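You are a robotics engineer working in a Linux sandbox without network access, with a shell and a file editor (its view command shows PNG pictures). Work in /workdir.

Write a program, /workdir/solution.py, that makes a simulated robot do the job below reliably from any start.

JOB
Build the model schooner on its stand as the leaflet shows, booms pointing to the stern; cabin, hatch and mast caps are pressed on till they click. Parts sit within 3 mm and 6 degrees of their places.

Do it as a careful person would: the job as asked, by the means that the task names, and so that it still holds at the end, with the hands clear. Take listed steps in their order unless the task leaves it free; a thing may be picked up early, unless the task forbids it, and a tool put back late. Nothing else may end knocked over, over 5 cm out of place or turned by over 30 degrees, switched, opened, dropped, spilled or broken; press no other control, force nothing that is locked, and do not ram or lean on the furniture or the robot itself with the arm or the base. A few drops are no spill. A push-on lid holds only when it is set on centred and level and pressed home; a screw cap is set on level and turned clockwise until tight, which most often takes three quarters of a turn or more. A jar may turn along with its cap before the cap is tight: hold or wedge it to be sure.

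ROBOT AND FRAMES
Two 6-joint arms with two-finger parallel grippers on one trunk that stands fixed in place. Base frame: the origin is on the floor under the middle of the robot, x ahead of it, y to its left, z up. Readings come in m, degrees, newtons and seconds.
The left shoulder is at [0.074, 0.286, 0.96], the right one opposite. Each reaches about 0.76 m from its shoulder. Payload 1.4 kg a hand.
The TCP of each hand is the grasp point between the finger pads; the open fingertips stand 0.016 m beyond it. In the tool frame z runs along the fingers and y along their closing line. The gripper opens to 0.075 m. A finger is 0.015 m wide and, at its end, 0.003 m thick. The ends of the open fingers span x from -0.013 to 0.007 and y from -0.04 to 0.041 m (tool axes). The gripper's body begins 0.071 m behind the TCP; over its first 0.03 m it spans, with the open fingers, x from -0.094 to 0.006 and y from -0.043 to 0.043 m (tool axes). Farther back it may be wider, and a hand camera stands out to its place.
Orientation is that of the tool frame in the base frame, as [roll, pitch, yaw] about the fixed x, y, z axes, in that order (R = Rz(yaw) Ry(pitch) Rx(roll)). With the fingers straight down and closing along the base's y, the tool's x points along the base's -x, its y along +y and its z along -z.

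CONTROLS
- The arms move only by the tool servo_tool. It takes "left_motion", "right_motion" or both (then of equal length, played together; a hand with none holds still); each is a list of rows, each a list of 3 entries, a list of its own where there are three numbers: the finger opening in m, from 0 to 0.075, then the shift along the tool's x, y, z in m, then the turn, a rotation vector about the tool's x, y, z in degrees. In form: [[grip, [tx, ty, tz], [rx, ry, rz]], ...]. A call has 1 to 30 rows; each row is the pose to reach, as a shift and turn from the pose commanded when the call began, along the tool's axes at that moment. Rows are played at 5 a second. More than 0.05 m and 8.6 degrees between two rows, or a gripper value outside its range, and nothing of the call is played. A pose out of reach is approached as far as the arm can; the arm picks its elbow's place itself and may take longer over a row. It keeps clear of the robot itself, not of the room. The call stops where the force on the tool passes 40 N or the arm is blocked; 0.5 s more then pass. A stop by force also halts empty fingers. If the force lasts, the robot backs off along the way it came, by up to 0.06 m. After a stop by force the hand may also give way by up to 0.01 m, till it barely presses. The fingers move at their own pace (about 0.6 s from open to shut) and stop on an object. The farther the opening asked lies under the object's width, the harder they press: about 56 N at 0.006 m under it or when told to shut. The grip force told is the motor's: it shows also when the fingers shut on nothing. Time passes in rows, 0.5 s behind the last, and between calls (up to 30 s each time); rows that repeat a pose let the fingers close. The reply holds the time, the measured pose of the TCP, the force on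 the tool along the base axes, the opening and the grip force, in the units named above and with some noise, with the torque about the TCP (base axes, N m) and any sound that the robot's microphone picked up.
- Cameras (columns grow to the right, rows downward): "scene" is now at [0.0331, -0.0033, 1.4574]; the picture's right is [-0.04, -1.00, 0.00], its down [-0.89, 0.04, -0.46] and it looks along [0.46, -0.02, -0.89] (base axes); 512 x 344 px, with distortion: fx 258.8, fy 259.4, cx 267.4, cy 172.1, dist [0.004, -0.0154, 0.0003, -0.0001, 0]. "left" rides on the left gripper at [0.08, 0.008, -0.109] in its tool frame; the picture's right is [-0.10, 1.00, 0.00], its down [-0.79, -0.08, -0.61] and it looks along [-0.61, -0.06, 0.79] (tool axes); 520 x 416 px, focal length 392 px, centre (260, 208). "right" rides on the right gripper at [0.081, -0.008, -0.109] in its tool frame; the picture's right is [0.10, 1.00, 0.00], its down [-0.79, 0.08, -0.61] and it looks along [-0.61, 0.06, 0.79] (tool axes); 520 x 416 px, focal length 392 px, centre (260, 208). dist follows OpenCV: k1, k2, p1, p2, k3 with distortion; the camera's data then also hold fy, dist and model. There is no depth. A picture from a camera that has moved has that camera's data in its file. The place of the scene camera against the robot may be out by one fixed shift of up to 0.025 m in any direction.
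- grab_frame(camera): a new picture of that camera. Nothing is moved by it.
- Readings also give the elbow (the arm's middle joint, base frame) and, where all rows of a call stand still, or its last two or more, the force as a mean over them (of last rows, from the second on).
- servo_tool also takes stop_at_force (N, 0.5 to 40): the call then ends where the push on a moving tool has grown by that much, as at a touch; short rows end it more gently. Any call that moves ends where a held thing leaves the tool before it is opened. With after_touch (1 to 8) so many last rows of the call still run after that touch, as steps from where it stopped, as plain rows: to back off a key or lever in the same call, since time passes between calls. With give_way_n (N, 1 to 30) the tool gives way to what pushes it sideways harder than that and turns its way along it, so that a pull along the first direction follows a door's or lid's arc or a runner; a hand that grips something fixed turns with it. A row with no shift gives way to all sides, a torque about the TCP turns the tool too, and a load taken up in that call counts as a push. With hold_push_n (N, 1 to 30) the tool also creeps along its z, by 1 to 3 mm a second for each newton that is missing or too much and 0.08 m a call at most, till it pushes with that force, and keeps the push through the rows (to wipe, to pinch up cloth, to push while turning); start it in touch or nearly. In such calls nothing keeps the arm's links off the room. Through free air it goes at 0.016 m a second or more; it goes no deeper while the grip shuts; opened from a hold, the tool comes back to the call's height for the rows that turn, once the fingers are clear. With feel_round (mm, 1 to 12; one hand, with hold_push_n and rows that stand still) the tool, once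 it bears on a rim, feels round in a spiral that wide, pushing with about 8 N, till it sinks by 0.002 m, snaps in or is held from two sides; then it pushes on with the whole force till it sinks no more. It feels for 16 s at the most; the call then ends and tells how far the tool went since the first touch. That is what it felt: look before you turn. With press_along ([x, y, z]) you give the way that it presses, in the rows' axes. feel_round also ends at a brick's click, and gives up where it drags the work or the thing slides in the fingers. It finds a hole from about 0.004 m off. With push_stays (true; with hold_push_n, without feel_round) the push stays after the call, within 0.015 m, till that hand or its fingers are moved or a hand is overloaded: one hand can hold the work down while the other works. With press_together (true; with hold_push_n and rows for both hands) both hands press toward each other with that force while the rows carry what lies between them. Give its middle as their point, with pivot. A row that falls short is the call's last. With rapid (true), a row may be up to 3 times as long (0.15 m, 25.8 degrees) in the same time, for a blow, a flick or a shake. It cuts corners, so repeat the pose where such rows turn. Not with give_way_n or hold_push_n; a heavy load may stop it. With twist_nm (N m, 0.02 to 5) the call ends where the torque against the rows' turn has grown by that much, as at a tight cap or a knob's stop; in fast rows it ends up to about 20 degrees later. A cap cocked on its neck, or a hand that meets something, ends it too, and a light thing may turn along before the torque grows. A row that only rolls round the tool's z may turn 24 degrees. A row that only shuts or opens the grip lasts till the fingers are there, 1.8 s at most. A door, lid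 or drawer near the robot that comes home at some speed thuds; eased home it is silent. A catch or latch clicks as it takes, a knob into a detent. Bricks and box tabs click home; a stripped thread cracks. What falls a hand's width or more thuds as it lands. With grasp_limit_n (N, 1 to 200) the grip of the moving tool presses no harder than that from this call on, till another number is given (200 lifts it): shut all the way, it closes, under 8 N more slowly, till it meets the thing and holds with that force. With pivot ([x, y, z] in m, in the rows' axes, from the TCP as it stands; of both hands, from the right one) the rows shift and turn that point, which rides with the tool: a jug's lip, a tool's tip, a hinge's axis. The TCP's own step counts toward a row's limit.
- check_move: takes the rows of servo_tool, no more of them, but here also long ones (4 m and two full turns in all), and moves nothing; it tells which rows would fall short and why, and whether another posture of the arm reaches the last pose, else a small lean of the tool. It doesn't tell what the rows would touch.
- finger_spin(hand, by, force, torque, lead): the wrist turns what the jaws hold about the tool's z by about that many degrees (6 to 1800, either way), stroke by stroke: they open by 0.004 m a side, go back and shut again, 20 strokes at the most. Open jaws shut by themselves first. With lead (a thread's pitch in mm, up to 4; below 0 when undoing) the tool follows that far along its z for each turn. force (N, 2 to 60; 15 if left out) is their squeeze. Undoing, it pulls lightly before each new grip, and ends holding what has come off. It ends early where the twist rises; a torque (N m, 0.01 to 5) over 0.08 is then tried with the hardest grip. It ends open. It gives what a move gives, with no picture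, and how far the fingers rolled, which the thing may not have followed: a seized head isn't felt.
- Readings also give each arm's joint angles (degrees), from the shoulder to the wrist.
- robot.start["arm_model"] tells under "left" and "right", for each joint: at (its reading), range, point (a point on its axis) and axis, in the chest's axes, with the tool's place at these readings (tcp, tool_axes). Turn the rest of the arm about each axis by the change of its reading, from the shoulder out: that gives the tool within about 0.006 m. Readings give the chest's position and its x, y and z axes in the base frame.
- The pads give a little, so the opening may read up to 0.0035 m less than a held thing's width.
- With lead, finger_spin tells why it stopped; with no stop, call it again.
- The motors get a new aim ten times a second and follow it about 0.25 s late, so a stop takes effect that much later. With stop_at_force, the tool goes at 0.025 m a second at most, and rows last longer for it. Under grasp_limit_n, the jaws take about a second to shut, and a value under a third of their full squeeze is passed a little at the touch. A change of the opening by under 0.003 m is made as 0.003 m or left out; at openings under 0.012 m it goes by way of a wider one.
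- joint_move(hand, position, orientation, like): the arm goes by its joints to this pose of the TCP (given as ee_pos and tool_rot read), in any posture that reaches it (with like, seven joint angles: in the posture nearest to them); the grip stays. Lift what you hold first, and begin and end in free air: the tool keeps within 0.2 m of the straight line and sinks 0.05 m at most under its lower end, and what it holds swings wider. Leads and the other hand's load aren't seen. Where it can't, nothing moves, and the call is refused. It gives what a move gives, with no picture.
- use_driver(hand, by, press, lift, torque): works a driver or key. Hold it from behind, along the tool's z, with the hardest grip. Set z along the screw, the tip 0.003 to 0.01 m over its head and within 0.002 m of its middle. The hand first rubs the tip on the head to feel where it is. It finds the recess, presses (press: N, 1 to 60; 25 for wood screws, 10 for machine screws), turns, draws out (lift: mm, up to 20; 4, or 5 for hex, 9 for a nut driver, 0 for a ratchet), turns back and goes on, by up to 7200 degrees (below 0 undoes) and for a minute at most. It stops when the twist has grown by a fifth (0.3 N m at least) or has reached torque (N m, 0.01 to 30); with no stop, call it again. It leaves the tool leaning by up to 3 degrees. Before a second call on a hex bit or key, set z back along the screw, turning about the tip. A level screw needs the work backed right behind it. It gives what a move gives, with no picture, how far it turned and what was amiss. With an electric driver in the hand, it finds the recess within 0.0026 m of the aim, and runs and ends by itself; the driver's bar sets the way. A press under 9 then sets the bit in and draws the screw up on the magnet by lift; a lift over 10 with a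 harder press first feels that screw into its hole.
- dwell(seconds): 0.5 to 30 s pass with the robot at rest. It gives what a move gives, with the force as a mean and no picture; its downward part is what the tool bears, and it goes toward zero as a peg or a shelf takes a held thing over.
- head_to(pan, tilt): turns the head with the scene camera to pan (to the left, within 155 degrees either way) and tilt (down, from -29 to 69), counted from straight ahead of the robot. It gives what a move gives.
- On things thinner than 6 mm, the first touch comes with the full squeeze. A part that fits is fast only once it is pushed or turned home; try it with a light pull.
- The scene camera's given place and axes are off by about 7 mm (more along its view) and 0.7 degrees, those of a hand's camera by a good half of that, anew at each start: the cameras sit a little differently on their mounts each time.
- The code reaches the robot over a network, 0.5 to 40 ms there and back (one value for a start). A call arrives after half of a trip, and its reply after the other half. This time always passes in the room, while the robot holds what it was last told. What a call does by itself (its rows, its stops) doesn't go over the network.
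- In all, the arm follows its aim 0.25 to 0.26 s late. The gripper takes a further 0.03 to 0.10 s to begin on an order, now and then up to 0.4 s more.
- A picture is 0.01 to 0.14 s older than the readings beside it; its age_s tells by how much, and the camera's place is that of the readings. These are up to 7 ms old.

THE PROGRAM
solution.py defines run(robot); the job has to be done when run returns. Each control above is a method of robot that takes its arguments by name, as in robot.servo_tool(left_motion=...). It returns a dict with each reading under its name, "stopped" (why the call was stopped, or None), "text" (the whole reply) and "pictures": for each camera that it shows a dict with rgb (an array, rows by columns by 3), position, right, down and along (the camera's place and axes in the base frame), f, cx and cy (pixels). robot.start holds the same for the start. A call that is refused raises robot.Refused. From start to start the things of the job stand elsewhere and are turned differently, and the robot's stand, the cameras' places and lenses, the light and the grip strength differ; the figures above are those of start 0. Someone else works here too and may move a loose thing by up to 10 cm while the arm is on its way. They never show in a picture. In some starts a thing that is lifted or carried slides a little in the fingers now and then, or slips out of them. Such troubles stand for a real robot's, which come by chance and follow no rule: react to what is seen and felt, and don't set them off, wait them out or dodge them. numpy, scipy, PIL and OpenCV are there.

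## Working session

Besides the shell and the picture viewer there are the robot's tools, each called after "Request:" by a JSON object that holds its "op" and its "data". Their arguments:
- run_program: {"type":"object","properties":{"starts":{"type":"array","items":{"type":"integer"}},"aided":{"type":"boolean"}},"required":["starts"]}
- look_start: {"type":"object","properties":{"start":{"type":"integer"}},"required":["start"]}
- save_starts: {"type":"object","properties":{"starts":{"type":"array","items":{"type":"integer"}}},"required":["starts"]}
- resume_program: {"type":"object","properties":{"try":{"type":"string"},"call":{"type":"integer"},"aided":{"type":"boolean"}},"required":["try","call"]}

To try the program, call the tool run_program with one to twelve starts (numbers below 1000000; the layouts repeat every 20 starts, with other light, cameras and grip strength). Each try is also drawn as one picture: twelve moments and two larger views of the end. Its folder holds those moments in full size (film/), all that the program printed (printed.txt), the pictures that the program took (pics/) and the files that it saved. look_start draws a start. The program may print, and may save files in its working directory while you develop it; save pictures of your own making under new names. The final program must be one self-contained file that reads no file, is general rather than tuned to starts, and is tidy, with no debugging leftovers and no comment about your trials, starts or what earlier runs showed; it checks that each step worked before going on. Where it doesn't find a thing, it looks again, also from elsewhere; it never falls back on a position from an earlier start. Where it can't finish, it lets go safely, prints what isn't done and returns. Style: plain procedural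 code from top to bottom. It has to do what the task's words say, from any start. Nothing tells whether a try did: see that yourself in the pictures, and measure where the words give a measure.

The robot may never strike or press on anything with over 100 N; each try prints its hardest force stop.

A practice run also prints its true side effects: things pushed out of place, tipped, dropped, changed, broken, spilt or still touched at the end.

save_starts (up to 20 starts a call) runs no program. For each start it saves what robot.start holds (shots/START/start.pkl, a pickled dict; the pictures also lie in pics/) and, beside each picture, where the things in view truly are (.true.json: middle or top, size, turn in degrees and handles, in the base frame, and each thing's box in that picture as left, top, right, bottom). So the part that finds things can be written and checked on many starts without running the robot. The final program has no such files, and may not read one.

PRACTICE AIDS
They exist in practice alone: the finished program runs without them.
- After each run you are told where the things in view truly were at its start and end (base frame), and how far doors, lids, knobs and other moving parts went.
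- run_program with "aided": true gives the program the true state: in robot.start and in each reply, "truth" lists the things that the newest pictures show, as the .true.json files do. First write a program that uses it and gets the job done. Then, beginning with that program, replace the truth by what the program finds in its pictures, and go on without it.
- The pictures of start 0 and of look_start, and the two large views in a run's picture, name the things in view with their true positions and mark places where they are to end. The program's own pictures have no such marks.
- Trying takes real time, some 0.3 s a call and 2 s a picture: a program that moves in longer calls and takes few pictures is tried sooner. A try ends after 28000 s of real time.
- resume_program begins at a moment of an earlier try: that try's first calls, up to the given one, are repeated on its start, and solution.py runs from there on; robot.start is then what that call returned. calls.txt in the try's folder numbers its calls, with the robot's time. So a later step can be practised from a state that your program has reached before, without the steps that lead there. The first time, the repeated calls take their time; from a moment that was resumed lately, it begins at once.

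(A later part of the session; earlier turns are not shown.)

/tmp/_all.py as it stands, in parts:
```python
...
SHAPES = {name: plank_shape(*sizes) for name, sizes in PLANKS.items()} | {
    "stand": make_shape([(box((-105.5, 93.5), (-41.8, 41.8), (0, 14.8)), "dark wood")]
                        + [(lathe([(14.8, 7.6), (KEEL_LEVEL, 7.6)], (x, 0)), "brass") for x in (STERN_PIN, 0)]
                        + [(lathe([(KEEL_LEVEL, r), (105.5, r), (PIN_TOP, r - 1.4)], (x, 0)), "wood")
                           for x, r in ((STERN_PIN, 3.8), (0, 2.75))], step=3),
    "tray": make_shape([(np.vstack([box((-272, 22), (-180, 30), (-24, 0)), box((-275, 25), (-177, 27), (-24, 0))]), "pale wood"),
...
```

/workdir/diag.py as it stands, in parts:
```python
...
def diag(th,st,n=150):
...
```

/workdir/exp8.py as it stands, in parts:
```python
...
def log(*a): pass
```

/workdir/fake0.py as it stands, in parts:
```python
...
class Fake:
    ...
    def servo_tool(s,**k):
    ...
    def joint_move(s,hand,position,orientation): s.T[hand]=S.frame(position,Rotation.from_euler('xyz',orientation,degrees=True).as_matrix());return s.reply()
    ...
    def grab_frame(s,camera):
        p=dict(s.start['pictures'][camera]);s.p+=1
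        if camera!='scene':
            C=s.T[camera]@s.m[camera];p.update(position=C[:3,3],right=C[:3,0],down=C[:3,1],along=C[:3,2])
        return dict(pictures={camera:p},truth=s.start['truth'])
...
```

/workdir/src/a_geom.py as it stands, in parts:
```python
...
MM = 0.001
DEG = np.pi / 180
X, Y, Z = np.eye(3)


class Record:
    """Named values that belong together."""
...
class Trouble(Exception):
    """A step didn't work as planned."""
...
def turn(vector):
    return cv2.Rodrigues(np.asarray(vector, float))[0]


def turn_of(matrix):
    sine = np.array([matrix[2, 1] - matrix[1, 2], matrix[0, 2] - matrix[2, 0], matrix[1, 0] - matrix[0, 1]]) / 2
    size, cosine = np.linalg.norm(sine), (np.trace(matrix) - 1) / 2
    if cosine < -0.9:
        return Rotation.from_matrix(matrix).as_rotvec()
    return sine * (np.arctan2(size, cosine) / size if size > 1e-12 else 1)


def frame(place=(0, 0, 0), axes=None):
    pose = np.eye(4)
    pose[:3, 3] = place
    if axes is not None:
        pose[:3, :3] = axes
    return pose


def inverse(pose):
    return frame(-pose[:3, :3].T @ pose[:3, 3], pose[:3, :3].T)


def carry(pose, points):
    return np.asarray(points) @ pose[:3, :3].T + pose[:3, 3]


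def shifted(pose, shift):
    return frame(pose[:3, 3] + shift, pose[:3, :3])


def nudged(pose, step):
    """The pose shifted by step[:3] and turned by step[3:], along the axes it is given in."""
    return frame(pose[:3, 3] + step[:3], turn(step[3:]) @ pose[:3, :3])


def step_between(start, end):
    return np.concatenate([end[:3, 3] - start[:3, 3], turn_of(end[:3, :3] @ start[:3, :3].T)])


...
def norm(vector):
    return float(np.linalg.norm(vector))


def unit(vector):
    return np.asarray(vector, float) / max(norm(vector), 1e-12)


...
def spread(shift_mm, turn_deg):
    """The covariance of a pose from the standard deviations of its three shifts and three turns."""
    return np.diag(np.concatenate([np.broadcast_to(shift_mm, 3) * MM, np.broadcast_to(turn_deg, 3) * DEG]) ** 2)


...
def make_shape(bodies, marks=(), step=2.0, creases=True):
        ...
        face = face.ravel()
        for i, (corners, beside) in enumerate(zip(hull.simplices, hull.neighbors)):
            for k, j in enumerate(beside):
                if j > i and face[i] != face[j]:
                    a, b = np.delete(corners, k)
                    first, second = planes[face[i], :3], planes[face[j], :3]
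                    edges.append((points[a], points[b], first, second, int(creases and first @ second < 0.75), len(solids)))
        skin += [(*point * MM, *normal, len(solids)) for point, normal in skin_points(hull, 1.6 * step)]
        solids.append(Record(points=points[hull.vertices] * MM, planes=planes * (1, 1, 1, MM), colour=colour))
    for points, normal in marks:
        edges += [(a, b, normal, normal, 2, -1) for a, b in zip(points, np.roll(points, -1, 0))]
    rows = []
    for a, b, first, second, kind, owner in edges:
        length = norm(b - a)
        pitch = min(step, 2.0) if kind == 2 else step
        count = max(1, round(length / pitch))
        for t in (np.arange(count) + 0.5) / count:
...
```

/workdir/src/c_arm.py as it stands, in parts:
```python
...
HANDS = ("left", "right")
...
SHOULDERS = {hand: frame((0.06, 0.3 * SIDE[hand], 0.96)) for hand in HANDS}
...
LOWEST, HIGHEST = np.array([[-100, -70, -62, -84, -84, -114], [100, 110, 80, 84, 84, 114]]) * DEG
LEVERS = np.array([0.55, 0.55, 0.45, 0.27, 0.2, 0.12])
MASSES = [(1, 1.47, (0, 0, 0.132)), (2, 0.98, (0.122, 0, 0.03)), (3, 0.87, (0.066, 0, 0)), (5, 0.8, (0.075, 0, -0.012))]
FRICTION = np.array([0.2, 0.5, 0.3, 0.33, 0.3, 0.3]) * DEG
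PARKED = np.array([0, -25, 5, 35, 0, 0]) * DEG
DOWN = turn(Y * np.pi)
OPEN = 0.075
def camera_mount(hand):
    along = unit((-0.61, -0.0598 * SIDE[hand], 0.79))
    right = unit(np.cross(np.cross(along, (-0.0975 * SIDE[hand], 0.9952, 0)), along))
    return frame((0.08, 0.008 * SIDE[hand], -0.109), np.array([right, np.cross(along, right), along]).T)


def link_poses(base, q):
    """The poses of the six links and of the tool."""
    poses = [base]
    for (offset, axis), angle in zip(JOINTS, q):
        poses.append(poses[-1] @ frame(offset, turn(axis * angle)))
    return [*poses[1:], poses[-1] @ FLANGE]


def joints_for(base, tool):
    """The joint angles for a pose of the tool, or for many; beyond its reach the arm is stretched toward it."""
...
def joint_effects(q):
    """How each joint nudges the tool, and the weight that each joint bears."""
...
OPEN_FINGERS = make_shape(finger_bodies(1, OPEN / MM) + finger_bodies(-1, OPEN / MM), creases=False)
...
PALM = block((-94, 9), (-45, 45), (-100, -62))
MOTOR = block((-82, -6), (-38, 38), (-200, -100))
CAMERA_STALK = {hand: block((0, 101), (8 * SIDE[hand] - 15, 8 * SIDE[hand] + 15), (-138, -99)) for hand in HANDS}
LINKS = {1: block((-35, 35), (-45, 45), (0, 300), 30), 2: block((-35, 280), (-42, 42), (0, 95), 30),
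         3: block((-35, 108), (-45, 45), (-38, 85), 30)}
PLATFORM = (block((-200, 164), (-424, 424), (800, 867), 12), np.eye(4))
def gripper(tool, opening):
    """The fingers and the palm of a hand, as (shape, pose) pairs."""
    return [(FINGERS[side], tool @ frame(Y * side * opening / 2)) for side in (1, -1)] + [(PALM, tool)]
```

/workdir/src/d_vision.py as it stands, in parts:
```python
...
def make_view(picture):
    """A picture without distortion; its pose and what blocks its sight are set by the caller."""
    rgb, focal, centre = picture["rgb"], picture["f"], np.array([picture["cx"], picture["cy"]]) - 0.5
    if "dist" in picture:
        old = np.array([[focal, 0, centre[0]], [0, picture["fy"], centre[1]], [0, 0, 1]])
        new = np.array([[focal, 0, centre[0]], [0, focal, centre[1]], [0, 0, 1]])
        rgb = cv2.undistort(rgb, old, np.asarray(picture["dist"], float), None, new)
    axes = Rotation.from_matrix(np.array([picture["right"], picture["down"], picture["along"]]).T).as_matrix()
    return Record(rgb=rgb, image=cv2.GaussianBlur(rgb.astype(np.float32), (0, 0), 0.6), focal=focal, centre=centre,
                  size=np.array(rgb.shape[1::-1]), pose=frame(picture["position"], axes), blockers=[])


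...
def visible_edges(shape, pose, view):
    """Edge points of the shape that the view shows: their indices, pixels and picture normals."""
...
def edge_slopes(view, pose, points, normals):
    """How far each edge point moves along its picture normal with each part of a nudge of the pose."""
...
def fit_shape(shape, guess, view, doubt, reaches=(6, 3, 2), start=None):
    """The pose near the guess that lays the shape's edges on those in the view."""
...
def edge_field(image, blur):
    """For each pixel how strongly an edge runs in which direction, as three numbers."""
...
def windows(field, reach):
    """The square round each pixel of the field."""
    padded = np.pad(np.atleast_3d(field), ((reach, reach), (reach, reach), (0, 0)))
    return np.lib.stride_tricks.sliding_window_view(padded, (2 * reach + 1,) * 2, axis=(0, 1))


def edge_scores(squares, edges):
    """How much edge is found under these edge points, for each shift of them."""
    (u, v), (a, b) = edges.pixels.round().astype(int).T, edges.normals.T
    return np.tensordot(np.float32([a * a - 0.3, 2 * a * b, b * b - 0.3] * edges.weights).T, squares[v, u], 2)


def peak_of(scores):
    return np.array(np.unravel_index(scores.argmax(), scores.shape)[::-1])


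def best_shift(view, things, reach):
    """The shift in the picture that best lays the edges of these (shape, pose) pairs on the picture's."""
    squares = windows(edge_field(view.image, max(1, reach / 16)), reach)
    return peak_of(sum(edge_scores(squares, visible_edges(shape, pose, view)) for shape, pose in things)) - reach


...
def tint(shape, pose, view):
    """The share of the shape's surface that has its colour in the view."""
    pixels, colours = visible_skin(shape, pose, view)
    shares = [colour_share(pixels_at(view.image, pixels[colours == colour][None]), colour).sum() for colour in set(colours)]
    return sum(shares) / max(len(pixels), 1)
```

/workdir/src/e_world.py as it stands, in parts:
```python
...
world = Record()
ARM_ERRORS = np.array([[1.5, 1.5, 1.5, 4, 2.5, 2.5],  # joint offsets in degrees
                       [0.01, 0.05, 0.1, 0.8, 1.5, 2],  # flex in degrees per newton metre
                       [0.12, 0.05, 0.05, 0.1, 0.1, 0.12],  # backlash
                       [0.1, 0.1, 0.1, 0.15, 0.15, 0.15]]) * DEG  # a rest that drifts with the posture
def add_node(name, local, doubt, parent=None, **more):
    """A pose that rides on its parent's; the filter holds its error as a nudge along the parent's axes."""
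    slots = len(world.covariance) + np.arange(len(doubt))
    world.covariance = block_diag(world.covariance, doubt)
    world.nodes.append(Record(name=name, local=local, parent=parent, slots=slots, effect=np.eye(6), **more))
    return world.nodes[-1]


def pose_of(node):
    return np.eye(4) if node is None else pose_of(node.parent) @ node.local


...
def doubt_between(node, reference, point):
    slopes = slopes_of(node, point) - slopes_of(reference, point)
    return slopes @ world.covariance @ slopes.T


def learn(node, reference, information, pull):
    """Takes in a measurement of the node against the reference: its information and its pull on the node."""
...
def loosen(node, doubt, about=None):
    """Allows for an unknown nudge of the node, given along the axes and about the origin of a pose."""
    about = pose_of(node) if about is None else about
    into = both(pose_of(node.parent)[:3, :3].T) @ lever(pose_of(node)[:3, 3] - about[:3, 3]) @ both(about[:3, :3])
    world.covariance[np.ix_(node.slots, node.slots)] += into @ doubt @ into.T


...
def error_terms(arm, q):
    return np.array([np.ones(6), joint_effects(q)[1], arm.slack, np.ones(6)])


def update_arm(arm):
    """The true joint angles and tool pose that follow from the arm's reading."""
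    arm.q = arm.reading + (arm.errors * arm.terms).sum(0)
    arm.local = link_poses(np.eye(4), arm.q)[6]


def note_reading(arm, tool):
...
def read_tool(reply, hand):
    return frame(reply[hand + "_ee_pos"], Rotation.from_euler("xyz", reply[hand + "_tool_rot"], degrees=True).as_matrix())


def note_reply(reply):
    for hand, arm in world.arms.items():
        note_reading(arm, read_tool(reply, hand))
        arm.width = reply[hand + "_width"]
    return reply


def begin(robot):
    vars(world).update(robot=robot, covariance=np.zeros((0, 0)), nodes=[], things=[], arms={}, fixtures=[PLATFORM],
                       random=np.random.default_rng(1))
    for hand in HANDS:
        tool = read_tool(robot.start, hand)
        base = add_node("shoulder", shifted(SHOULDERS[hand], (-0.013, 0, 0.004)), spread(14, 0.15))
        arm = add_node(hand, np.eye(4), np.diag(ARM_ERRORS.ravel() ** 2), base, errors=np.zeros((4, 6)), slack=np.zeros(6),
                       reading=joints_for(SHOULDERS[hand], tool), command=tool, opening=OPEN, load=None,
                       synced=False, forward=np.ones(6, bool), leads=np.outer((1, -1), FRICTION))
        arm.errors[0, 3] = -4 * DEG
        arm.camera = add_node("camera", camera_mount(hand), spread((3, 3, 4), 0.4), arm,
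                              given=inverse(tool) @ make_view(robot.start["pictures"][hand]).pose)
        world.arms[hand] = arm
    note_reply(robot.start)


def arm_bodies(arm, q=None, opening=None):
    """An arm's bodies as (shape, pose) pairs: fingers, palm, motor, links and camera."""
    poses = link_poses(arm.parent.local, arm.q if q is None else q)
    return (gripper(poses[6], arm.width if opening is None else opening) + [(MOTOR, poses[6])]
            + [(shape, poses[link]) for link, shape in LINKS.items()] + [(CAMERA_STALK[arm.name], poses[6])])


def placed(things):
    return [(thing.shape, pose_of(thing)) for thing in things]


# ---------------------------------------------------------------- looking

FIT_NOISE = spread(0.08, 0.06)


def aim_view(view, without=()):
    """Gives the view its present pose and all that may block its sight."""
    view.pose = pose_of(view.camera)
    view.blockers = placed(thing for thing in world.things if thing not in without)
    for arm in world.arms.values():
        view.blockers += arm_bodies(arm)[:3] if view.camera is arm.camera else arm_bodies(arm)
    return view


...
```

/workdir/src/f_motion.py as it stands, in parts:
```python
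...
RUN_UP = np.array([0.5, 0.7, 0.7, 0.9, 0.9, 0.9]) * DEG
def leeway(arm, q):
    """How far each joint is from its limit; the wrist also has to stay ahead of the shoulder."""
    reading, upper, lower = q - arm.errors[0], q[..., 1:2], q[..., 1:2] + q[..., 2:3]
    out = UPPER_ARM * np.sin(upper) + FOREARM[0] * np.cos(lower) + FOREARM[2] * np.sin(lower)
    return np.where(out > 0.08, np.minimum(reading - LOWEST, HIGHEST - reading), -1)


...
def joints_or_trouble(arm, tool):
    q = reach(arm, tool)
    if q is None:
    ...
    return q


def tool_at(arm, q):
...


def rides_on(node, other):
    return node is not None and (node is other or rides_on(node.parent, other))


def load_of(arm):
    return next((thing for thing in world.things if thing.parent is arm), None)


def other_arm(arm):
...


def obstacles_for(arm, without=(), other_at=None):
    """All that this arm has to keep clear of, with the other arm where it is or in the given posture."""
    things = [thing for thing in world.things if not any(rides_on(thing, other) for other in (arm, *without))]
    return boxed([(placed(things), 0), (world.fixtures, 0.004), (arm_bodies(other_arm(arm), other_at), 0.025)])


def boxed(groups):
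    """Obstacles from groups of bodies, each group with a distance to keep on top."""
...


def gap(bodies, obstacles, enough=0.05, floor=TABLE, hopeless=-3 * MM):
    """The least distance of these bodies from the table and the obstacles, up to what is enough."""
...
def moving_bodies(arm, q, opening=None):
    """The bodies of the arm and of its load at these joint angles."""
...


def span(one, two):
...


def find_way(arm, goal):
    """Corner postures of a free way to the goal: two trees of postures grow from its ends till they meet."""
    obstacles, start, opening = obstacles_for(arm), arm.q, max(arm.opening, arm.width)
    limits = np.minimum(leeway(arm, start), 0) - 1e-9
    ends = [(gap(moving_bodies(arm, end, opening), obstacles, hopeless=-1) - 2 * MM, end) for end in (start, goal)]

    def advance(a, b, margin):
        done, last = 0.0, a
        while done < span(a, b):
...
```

```bash
cd /workdir; cp -r src src_v1; python - <<'E'
import re
def sub(f,a,b,n=1):
    s=open(f).read();assert a in s,(f,a);open(f,'w').write(s.replace(a,b,n))
sub('src/a_geom.py',"solids.append(Record(points=points[hull.vertices] * MM, planes=planes * (1, 1, 1, MM), colour=colour))",
"solids.append(Record(points=points[hull.vertices] * MM, planes=planes * (1, 1, 1, MM), colour=colour,\n                             weight=hull.volume * WEIGHT_OF_WOOD))")
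sub('src/a_geom.py',"X, Y, Z = np.eye(3)\n","X, Y, Z = np.eye(3)\nWEIGHT_OF_WOOD = 6e-6  # newtons per cubic millimetre\n")
sub('src/c_arm.py',"FRICTION = np.array([0.2, 0.5, 0.3, 0.33, 0.3, 0.3]) * DEG\n",
"STIFFNESS = np.array([80, 80, 80, 10, 10, 10])  # newton metres per radian\nFRICTION = np.array([[0.16, 0.17, 0.08, 0.12, 0.34, 0.18],  # how far a joint trails its aim, in degrees\n                     [0, 0.048, 0.035, 0.1, 0.1, 0]]) * DEG  # and how much more for each newton metre that it bears\n")
sub('src/d_vision.py',"size=np.array(rgb.shape[1::-1]), pose=frame(picture[\"position\"], axes), blockers=[])","size=np.array(rgb.shape[1::-1]), pose=frame(picture[\"position\"], axes), blockers=[], fields={})")
s=open('src/d_vision.py').read()
a=s.index('def best_shift');b=s.index('PALETTE')
s=s[:a]+'''def shift_scores(view, edges, reach):
    """How much of these edges is found in the view, for each shift of them up to that many pixels."""
    blur = max(1, round(reach / 16))
    if (blur, reach) not in view.fields:
        view.fields = {(blur, reach): windows(edge_field(view.image, blur), reach)}
    return edge_scores(view.fields[blur, reach], edges) / (edges.weights.sum() + 4)


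'''+s[b:]
s+='''

def rate(fit, shape, view):
    """Gives a fit a score for its edges and its colours."""
    fit.tint = tint(shape, fit.pose, view)
    fit.score = fit.support * fit.count / (fit.count + 4) + 0.4 * fit.tint
    return fit
'''
open('src/d_vision.py','w').write(s)
s=open('src/e_world.py').read()
s=s[:s.index('def begin')]+'''def begin(robot):
    vars(world).update(robot=robot, covariance=np.zeros((0, 0)), nodes=[], things=[], arms={}, fitted={}, fixtures={},
                       random=np.random.default_rng(1))
    for hand in HANDS:
        tool = read_tool(robot.start, hand)
        base = add_node("shoulder", shifted(SHOULDERS[hand], (-0.013, 0, 0.004)), spread(14, 0.15))
        arm = add_node(hand, np.eye(4), np.diag(ARM_ERRORS.ravel() ** 2), base, errors=np.zeros((4, 6)), slack=np.zeros(6),
                       reading=joints_for(SHOULDERS[hand], tool), command=tool, opening=OPEN, synced=False,
                       forward=np.ones(6, bool), trim=np.zeros(6), trims=0)
        arm.errors[0, 3] = -4 * DEG
        arm.camera = add_node("camera", camera_mount(hand), spread((3, 3, 4), 0.4), arm,
                              given=inverse(tool) @ make_view(robot.start["pictures"][hand]).pose)
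        world.arms[hand] = arm
    note_reply(robot.start)


def add_thing(name, local, doubt, parent=None, depth=0.0):
    world.things.append(add_node(name, local, doubt, parent, shape=SHAPES[name], depth=depth, misses=0))
    return world.things[-1]


def named(name):
    return [thing for thing in world.things if thing.name == name]


def rides_on(node, other):
    return node is not None and (node is other or rides_on(node.parent, other))


def middle_of(thing):
    return carry(pose_of(thing), thing.shape.centre)


def arm_bodies(arm, q=None, opening=None):
    """An arm's bodies as (shape, pose) pairs: fingers, palm, motor, links and camera."""
    poses = link_poses(arm.parent.local, arm.q if q is None else q)
    return (gripper(poses[6], arm.width if opening is None else opening) + [(MOTOR, poses[6])]
            + [(shape, poses[link]) for link, shape in LINKS.items()] + [(CAMERA_STALK[arm.name], poses[6])])


def placed(things):
    return [(thing.shape, pose_of(thing)) for thing in things]


def snapshot():
    return world.covariance.copy(), [(node, node.local, vars(node).get("errors", np.zeros(0)).copy()) for node in world.nodes]


def restore(saved):
    world.covariance = saved[0].copy()
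    for node, local, errors in saved[1]:
        node.local = local
        if node.name in HANDS:
            node.errors = errors.copy()
            update_arm(node)


# ---------------------------------------------------------------- looking

FIT_NOISE = spread(0.08, 0.06)


def aim_view(view, without=()):
    """Gives the view its present pose and all that may block its sight."""
    view.pose = pose_of(view.camera)
    view.robot = [body for arm in world.arms.values() for body in arm_bodies(arm)[:3 if view.camera is arm.camera else None]]
    view.blockers = view.robot + placed(thing for thing in world.things if thing not in without)
    return view


def take_picture(arm):
    view = make_view(world.robot.grab_frame(camera=arm.name)["pictures"][arm.name])
    note_reading(arm, view.pose @ inverse(arm.camera.given))
    view.camera = arm.camera
    return aim_view(view)


def evidence(fit, pose, noise):
    """A fit's information and its pull on this pose, weakened by an error that the fit can't know of."""
    damping = np.linalg.inv(np.eye(6) + fit.information @ noise)
    return damping @ fit.information, damping @ (fit.pull + fit.information @ step_between(pose, fit.pose))


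def slid(view, pose, shape, pixels):
    """The pose shifted by that many pixels in the picture."""
    distance = (carry(pose, shape.centre) - view.pose[:3, 3]) @ view.pose[:3, 2]
    return shifted(pose, view.pose[:3, :2] @ pixels * distance / view.focal)


def search_starts(view, shape, pose, root, edges, moves, reach):
    """Poses to start a fit from: stepped along the doubt that changes the outline most, then slid to suit the picture."""
    shifts = np.linalg.lstsq(edges.normals, moves, rcond=0.05)[0]
    _, sizes, modes = np.linalg.svd((moves - edges.normals @ shifts) / len(moves) ** 0.5, full_matrices=False)
    pixels = np.dstack(np.meshgrid(*[np.arange(-reach, reach + 1)] * 2))
    unlikely = (pixels @ np.linalg.inv(shifts @ shifts.T + 4 * np.eye(2)) * pixels).sum(2)
    count, found = min(int(sizes[0]), 7), []
    for amount in np.arange(-count, count + 1) * 2.5 / max(count, 1):
        turned = nudged(pose, root @ modes[0] * amount)
        turned = slid(view, turned, shape, -shifts @ modes[0] * amount)
        scores = shift_scores(view, visible_edges(shape, turned, view), reach) - 0.004 * (unlikely + amount ** 2)
        found.append((scores.max(), amount, slid(view, turned, shape, peak_of(scores) - reach)))
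    return [start for _, _, start in sorted(found, reverse=True)[:3]]


def measure(view, thing):
    """Fits a thing where it is expected. Returns the fit, or None where too little of it is in sight."""
    aim_view(view, [thing])
    shape, pose = thing.shape, pose_of(thing)
    edges = visible_edges(shape, pose, view)
    if edges.weights.sum() < 10:
        return None
    doubt = doubt_between(thing, view.camera, pose[:3, 3]) + FIT_NOISE
    root = np.linalg.cholesky(doubt)
    moves = edge_slopes(view, pose, shape.points[edges.index], edges.normals) @ root
    reach = int(min(3 * np.linalg.norm(moves, axis=1).max() + 2, 80))
    starts = [pose] + (search_starts(view, shape, pose, root, edges, moves, reach) if reach > 7 else [])
    fits = [rate(fit_shape(shape, pose, view, doubt, (min(reach, 6), 3, 2) if reach > 3 else (3, 2), start), shape, view) for start in starts]
    for fit in fits:
        fit.surprise = norm(np.linalg.solve(root, step_between(pose, fit.pose))) ** 2
    fit = max(fits, key=lambda fit: fit.score - 0.004 * fit.surprise)
    fit.good = fit.surprise < 40 and fit.support > 0.22 and fit.score > np.interp(reach, (5, 25), (0.4, 0.6 + 4 / (fit.count + 10)))
    if fit.good:
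        learn(thing, view.camera, *evidence(fit, pose, FIT_NOISE))
    return fit


def measure_all(view, things):
    """Measures these things, the plainest first. An unsure camera tries several to begin with and keeps the best outcome."""
    amounts = {thing: visible_edges(thing.shape, pose_of(thing), aim_view(view, [thing])).weights.sum() for thing in things}
    order = [thing for thing in sorted(amounts, key=amounts.get, reverse=True) if amounts[thing] >= 10]
    unsure = [thing for thing in order if np.trace(doubt_between(thing, view.camera, middle_of(thing))[:3, :3]) > 0.008 ** 2]
    before, outcomes = snapshot(), []
    for first in unsure[:4] or order[:1]:
        restore(before)
        fits = {thing: measure(view, thing) for thing in sorted(order, key=lambda thing: thing is not first)}
        fits = {thing: fit for thing, fit in fits.items() if fit}
        outcomes.append((sum(fit.score * fit.count for fit in fits.values() if fit.good), len(outcomes), fits, snapshot()))
    _, _, fits, after = max(outcomes, default=(0, 0, {}, before))
    restore(after)
    return fits


def mean_score(fits):
    return sum(fit.score * fit.count for fit in fits.values()) / max(1, sum(fit.count for fit in fits.values()))


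def study(view, *slips):
    """Measures all that a view shows. A slip, (thing, doubt, about), is taken to have happened only if that suits the picture better."""
    groups = [[thing for thing in world.things if rides_on(thing, slip[0])] for slip in slips]
    view.fits = measure_all(view, [thing for thing in world.things if not any(thing in group for group in groups)])
    for slip, group in zip(slips, groups):
        before = snapshot()
        fits, after = measure_all(view, group), snapshot()
        restore(before)
        loosen(*slip)
        wider = measure_all(view, group)
        amount = sum(fit.count for fit in wider.values() if fit.good)
        if amount and mean_score(wider) > mean_score(fits) + 0.04 + 1.5 / amount:
            log("  slipped", slip[0].name, round(mean_score(fits), 2), round(mean_score(wider), 2), step_between(dict((n, l) for n, l, _ in after[1])[slip[0]], slip[0].local) * (1000, 1000, 1000, 57, 57, 57))  #D
            fits = wider
        else:
            restore(after)
        view.fits |= fits
    for thing, fit in view.fits.items():
        thing.misses = 0 if fit.good else thing.misses + (fit.count > 20 and fit.score < 0.4)
    return aim_view(view)


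def look(arm, *slips):
    return study(take_picture(arm), *slips)


def shows(view, thing):
    return thing in view.fits and view.fits[thing].good


def calibrate_mount(arm):
    """Finds the camera's place on its hand from the outline of the open fingers."""
    view, tool = take_picture(arm), pose_of(arm)
    view.blockers = [(PALM, tool)]
    shift = peak_of(shift_scores(view, visible_edges(OPEN_FINGERS, tool, view), 30)) - 30
    start = shifted(tool, view.pose[:3, :2] @ shift * 0.14 / view.focal)
    fit = fit_shape(OPEN_FINGERS, tool, view, doubt_between(arm, arm.camera, tool[:3, 3]), (10, 6, 3, 2, 2), start)
    log("  mount", arm.name, round(fit.support, 2))  #D
    if fit.support > 0.4:
        learn(arm, arm.camera, *evidence(fit, tool, FIT_NOISE))
    return fit.support > 0.4


'''
open('src/e_world.py','w').write(s)

s=open('src/f_motion.py').read()
s=s.replace('''def rides_on(node, other):
    return node is not None and (node is other or rides_on(node.parent, other))


''','').replace("(world.fixtures, 0.004)","(world.fixtures.values(), 0.004)")
s=s[:s.index('def find_way')]+'''def within_limits(arm, q):
    return np.clip(q, LOWEST + arm.errors[0] + DEG, HIGHEST + arm.errors[0] - DEG)


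def tightened(corners, is_free):
    """The way with its needless corners left out and the others drawn in."""
    rest, corners = corners[1:], corners[:1]
    while rest:
        skip = next((n for n in range(len(rest) - 1, 0, -1) if is_free(corners[-1], rest[n])), 0)
        corners, rest = corners + [rest[skip]], rest[skip + 1:]
    for share, k in itertools.product((0.6, 0.35, 0.2), range(1, len(corners) - 1)):
        before, corner, after = corners[k - 1:k + 2]
        chord = before + (after - before) * span(before, corner) / (span(before, corner) + span(corner, after))
        nearer = corner + share * (chord - corner)
        if is_free(before, nearer) and is_free(nearer, after):
            corners[k] = nearer
    return corners


def find_way(arm, goal):
    """Corner postures of a free way to the goal: two trees of postures grow from its ends till they meet."""
    obstacles, start, opening = obstacles_for(arm), arm.q, max(arm.opening, arm.width)
    limits = np.minimum(np.minimum(leeway(arm, start), leeway(arm, goal)), 0) - 1e-9
    ends = [(gap(moving_bodies(arm, end, opening), obstacles, hopeless=-1) - 2 * MM, end) for end in (start, goal)]

    def advance(a, b, margin):
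        done, last = 0.0, a
        while done < span(a, b):
            q = a + (b - a) * done / span(a, b)
            needed = min(margin, *(room + 8 * margin * span(q, end) for room, end in ends))
            spare = gap(moving_bodies(arm, q, opening), obstacles, needed + 0.04, hopeless=needed) - needed
            if spare < 0 or (leeway(arm, q) < limits).any():
                return last
            done, last = done + 0.6 * spare + 0.005, q
        return b

    def grow(tree, toward, margin):
        branch = tree[span(np.array([branch[-1] for branch in tree]), toward).argmin()]
        tip = advance(branch[-1], toward, margin)
        if tip is toward or span(tip, branch[-1]) > 0.01:
            tree.append(branch + [tip if tip is toward else 0.8 * tip + 0.2 * branch[-1]])
        return tip is toward

    for margin, rounds in ((0.022, 80), (0.013, 200), (0.005, 500)):
        trees = [[start]], [[goal]]
        for k in range(rounds):
            near, far = trees[k % 2], trees[1 - k % 2]
            if k < 11:
                aim = joints_for(arm.parent.local, shifted(tool_at(arm, near[0][0]), Z * 0.04 * ((k + 1) // 2)))
            else:
                tip = near[world.random.integers(len(near))][-1]
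                aim = tip + world.random.uniform() * (PARKED - tip) * (0, 1, 1, 0.5, 0.5, 0) * (k % 3 > 0)
                aim = aim + world.random.normal(size=6) * world.random.uniform(0.02, 0.16) / np.sqrt(LEVERS)
            count = len(near)
            if k:
                grow(near, within_limits(arm, aim), margin)
            if (len(near) > count or not k) and grow(far, near[-1][-1], margin):
                if margin < 0.01: log("  hard way", margin, k)  #D
                return tightened(trees[0][-1] + trees[1][-1][-2::-1], lambda a, b: advance(a, b, margin) is b)
    log("no way", [round(room * 1000) for room, _ in ends], start / DEG, goal / DEG)  #D
    raise Trouble("no free way for the %s arm" % arm.name)


def send(arm, aims):
    """Plays these poses, given as the robot reads them, as rows. Returns what was heard."""
    heard = ""
    for first in range(0, len(aims), 30):
        rows = [inverse(arm.command) @ aim for aim in aims[first:first + 30]]
        rows = [[arm.opening, row[:3, 3].tolist(), (turn_of(row[:3, :3]) / DEG).tolist()] for row in rows]
        reply = note_reply(world.robot.servo_tool(**{arm.name + "_motion": rows}))
        arm.command, heard = aims[first:first + 30][-1], heard + str(reply.get("heard") or "")
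        if reply.get("heard"): log("  heard", reply["heard"])  #D
        if "out of reach" in reply["text"]:
            log("  short row", arm.q / DEG)  #D
            arm.synced = False
        if reply["stopped"]:
            arm.command, arm.synced = read_tool(reply, arm.name), False
            raise Trouble("the %s arm was stopped: %s" % (arm.name, reply["stopped"]))
    return heard


def aim_for(arm, q, push):
    """What to ask of the joints so that they rest at q: ahead of it by their friction, by the load and by a push of the tool."""
    effects, torques = joint_effects(q)
    load, point = load_of(arm), Z * 0.016
    if load:
        point, push = carry(load.local, load.shape.centre), push + Z * sum(solid.weight for solid in load.shape.solids)
    extra = effects.T @ np.concatenate([push, np.cross(tool_at(arm, q)[:3, :3] @ point, push)])
    lead = np.where(arm.forward, 1, -1) * (FRICTION[0] + FRICTION[1] * abs(torques)) + arm.trim
    lead += extra * (1 / STIFFNESS + np.maximum(arm.errors[1], 0) * (norm(push) > 4))
    return np.clip(q - (arm.errors * error_terms(arm, q)).sum(0) + lead, LOWEST, HIGHEST)


def play(arm, path, pushes=(0, 0, 0)):
    """Follows a path of true joint angles, with a push for all of it or for each posture."""
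    aims, last, asked = [], arm.q, joints_for(SHOULDERS[arm.name], arm.command)
    for q, push in zip(path, np.broadcast_to(pushes, (len(path), 3))):
        arm.forward, last = np.where(abs(q - last) > 0.02 * DEG, q > last, arm.forward), q
        aim = aim_for(arm, q, push)
        step = joint_effects(aim)[0] @ (aim - asked)
        count = math.ceil(max(norm(step[:3]) / 0.042, norm(step[3:]) / (7.2 * DEG), 1))
        aims += [link_poses(SHOULDERS[arm.name], each)[6] for each in np.linspace(asked, aim, count + 1)[1:]]
        asked = aim
    return send(arm, aims)


def note_trim(arm, q):
    """Learns from where a slow move through free air has ended how the aim has to be trimmed."""
    arm.trim = np.clip(arm.trim + (q - arm.q) / (1.4 + 0.6 * arm.trims), -3 * DEG, 3 * DEG)
    arm.trims = min(arm.trims + 1, 3)


def sync(arm):
    """Makes the robot's commanded pose known again, by a move of the joints to where the arm is."""
    aim = link_poses(SHOULDERS[arm.name], aim_for(arm, arm.q, np.zeros(3)))[6]
    angles = Rotation.from_matrix(aim[:3, :3]).as_euler("xyz", degrees=True)
    try:
        note_reply(world.robot.joint_move(hand=arm.name, position=aim[:3, 3].tolist(), orientation=angles.tolist()))
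        arm.command, arm.synced = aim, True
    except world.robot.Refused:
        log("  sync refused")  #D
        arm.synced = False


def travel(arm, goal):
    """Goes to a posture by a free way; the other arm is parked if it is in the way."""
    other = boxed([(arm_bodies(other_arm(arm)), 0.025)])
    if goal is not PARKED and not load_of(other_arm(arm)):
        if min(gap(moving_bodies(arm, q), other, floor=0) for q in np.linspace(goal, arm.q, 5)[:-1]) < 0.02:
            park(other_arm(arm))
    arm.trim, arm.trims = np.zeros(6), 0
    if not arm.synced:
        sync(arm)
    corners, path = find_way(arm, goal), []
    for a, b in zip(corners, corners[1:]):
        tools = [tool_at(arm, q) for q in np.linspace(a, b, 6)]
        steps = [step_between(one, two) for one, two in zip(tools, tools[1:])]
        count = math.ceil(5 * max(max(norm(step[:3]) / 0.035, norm(step[3:]) / (6 * DEG)) for step in steps) + 1e-6)
        path += [*np.linspace(a, b, count + 1)[1:], b]
    play(arm, path)
    if span(arm.q, goal) > 0.025:
        arm.synced = False
        raise Trouble("the %s arm didn't get where it was sent" % arm.name)


def park(arm):
    if abs(arm.q - PARKED).max() > 5 * DEG:
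        travel(arm, PARKED)


def glide(arm, goal, pace=0.01, push=(0, 0, 0)):
    """Moves the tool straight to the goal, by that far a row. Returns the joint angles that it should end with."""
    start = pose_of(arm)
    step = step_between(start, goal)
    count = math.ceil(max(norm(step[:3]) / pace, norm(step[3:]) / (4 * DEG), 1))
    path = [joints_for(arm.parent.local, nudged(start, step * min(1, k / count))) for k in range(1, count + 2)]
    play(arm, path, push)
    return path[-1]


def run_in(arm, goal, back):
    """Comes to the goal from a little way back, so that each joint always runs in from the same side."""
    q = joints_or_trouble(arm, goal)
    run = joints_for(arm.parent.local, shifted(goal, back)) - q
    run = np.maximum(abs(run), RUN_UP) * np.where(run > -0.02 * DEG, 1, -1)
    run *= min(1, *((leeway(arm, q) + 3 * DEG) / abs(run)), 5 * DEG / abs(run).max())
    play(arm, [q + run * share for share in (0.7, 1, 1, 0.6, 0.3, 0.15, 0.06, 0, 0)])
    note_trim(arm, q)


def set_opening(arm, opening):
    arm.opening = opening
    send(arm, [arm.command] * 2)


# ---------------------------------------------------------------- choosing where to look from

def view_postures(arm, target, distance, count, tilt):
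    """Postures in which the camera looks past the fingertips at the target, from about that distance."""
    mount = arm.camera.local
    for _ in range(count):
        yaw, pitch, roll, far, up, side = world.random.uniform(-1, 1, 6)
        axes = turn(Z * yaw * np.pi) @ turn(Y * (pitch + 0.3) * -tilt * DEG) @ turn(X * roll * tilt * 0.7 * DEG) @ DOWN
        sight = mount[:3, :3] @ unit((0.12 * side, -0.2 + 0.1 * up, 1))
        q = reach(arm, frame(target - axes @ (mount[:3, 3] + sight * distance * (1 + 0.12 * far)), axes))
        if q is not None and leeway(arm, q).min() > 3 * DEG:
            yield q


def view_from(arm, q, without=()):
    """What the arm's camera would have before it in this posture."""
    blockers = placed(thing for thing in world.things if not rides_on(thing, arm) and thing not in without)
    own = moving_bodies(arm, q, OPEN)
    return Record(pose=own[2][1] @ arm.camera.local, focal=392, centre=np.array([260, 208]), size=np.array([520, 416]),
                  blockers=blockers + own[:3] + own[8:] + arm_bodies(other_arm(arm)))


def first_free(arm, postures, avoid=()):
    """The first of these postures that leaves the open hand plenty of room, or None."""
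    obstacles = [obstacles_for(arm, other_at=None if load_of(other_arm(arm)) else PARKED), boxed([([PLATFORM, *avoid], 0.02)])]
    return next((q for q in postures if all(gap(moving_bodies(arm, q, OPEN), each) > 0.018 for each in obstacles)), None)


def best_view(arm, things, target, distance, earlier=(), avoid=()):
    """A free posture from which the things show well near the target, from another side than the earlier places, or None."""
    scored = []
    for q in itertools.islice(view_postures(arm, target, distance, 2000, 65), 100):
        amounts = []
        for thing in things:
            view, pose = view_from(arm, q, [thing]), pose_of(thing)
            edges = visible_edges(thing.shape, pose, view)
            amounts.append(edges.weights @ np.exp(-np.linalg.norm(carry(pose, thing.shape.points[edges.index]) - target, axis=1) / 0.06))
        sight = view.pose[:3, 3] - target
        fresh = min([1] + [0.1 + norm(np.cross(unit(sight), unit(place - target))) for place in earlier])
        scored.append((np.prod(amounts) ** (1 / len(things)) * fresh / norm(sight) / (1 + 0.3 * span(q, arm.q)), len(scored), q))
    return first_free(arm, [q for score, _, q in sorted(scored, reverse=True) if score > 0], avoid)


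def go_to_see(things, target, distance, earlier=(), avoid=(), arms=None):
    """Brings the camera of an empty hand to where it shows these things. Returns that arm, or None."""
    arms = arms or sorted(world.arms.values(), key=lambda arm: norm(arm.parent.local[:3, 3] - target))
    for factor, arm in itertools.product((1, 1.35, 1.8), arms):
        posture = None if load_of(arm) else best_view(arm, things, target, distance * factor, earlier, avoid)
        if posture is not None:
            arm.opening = OPEN
            travel(arm, posture)
            return arm
    return None


'''
open('src/f_motion.py','w').write(s)
E
```

```text
(no output)
```

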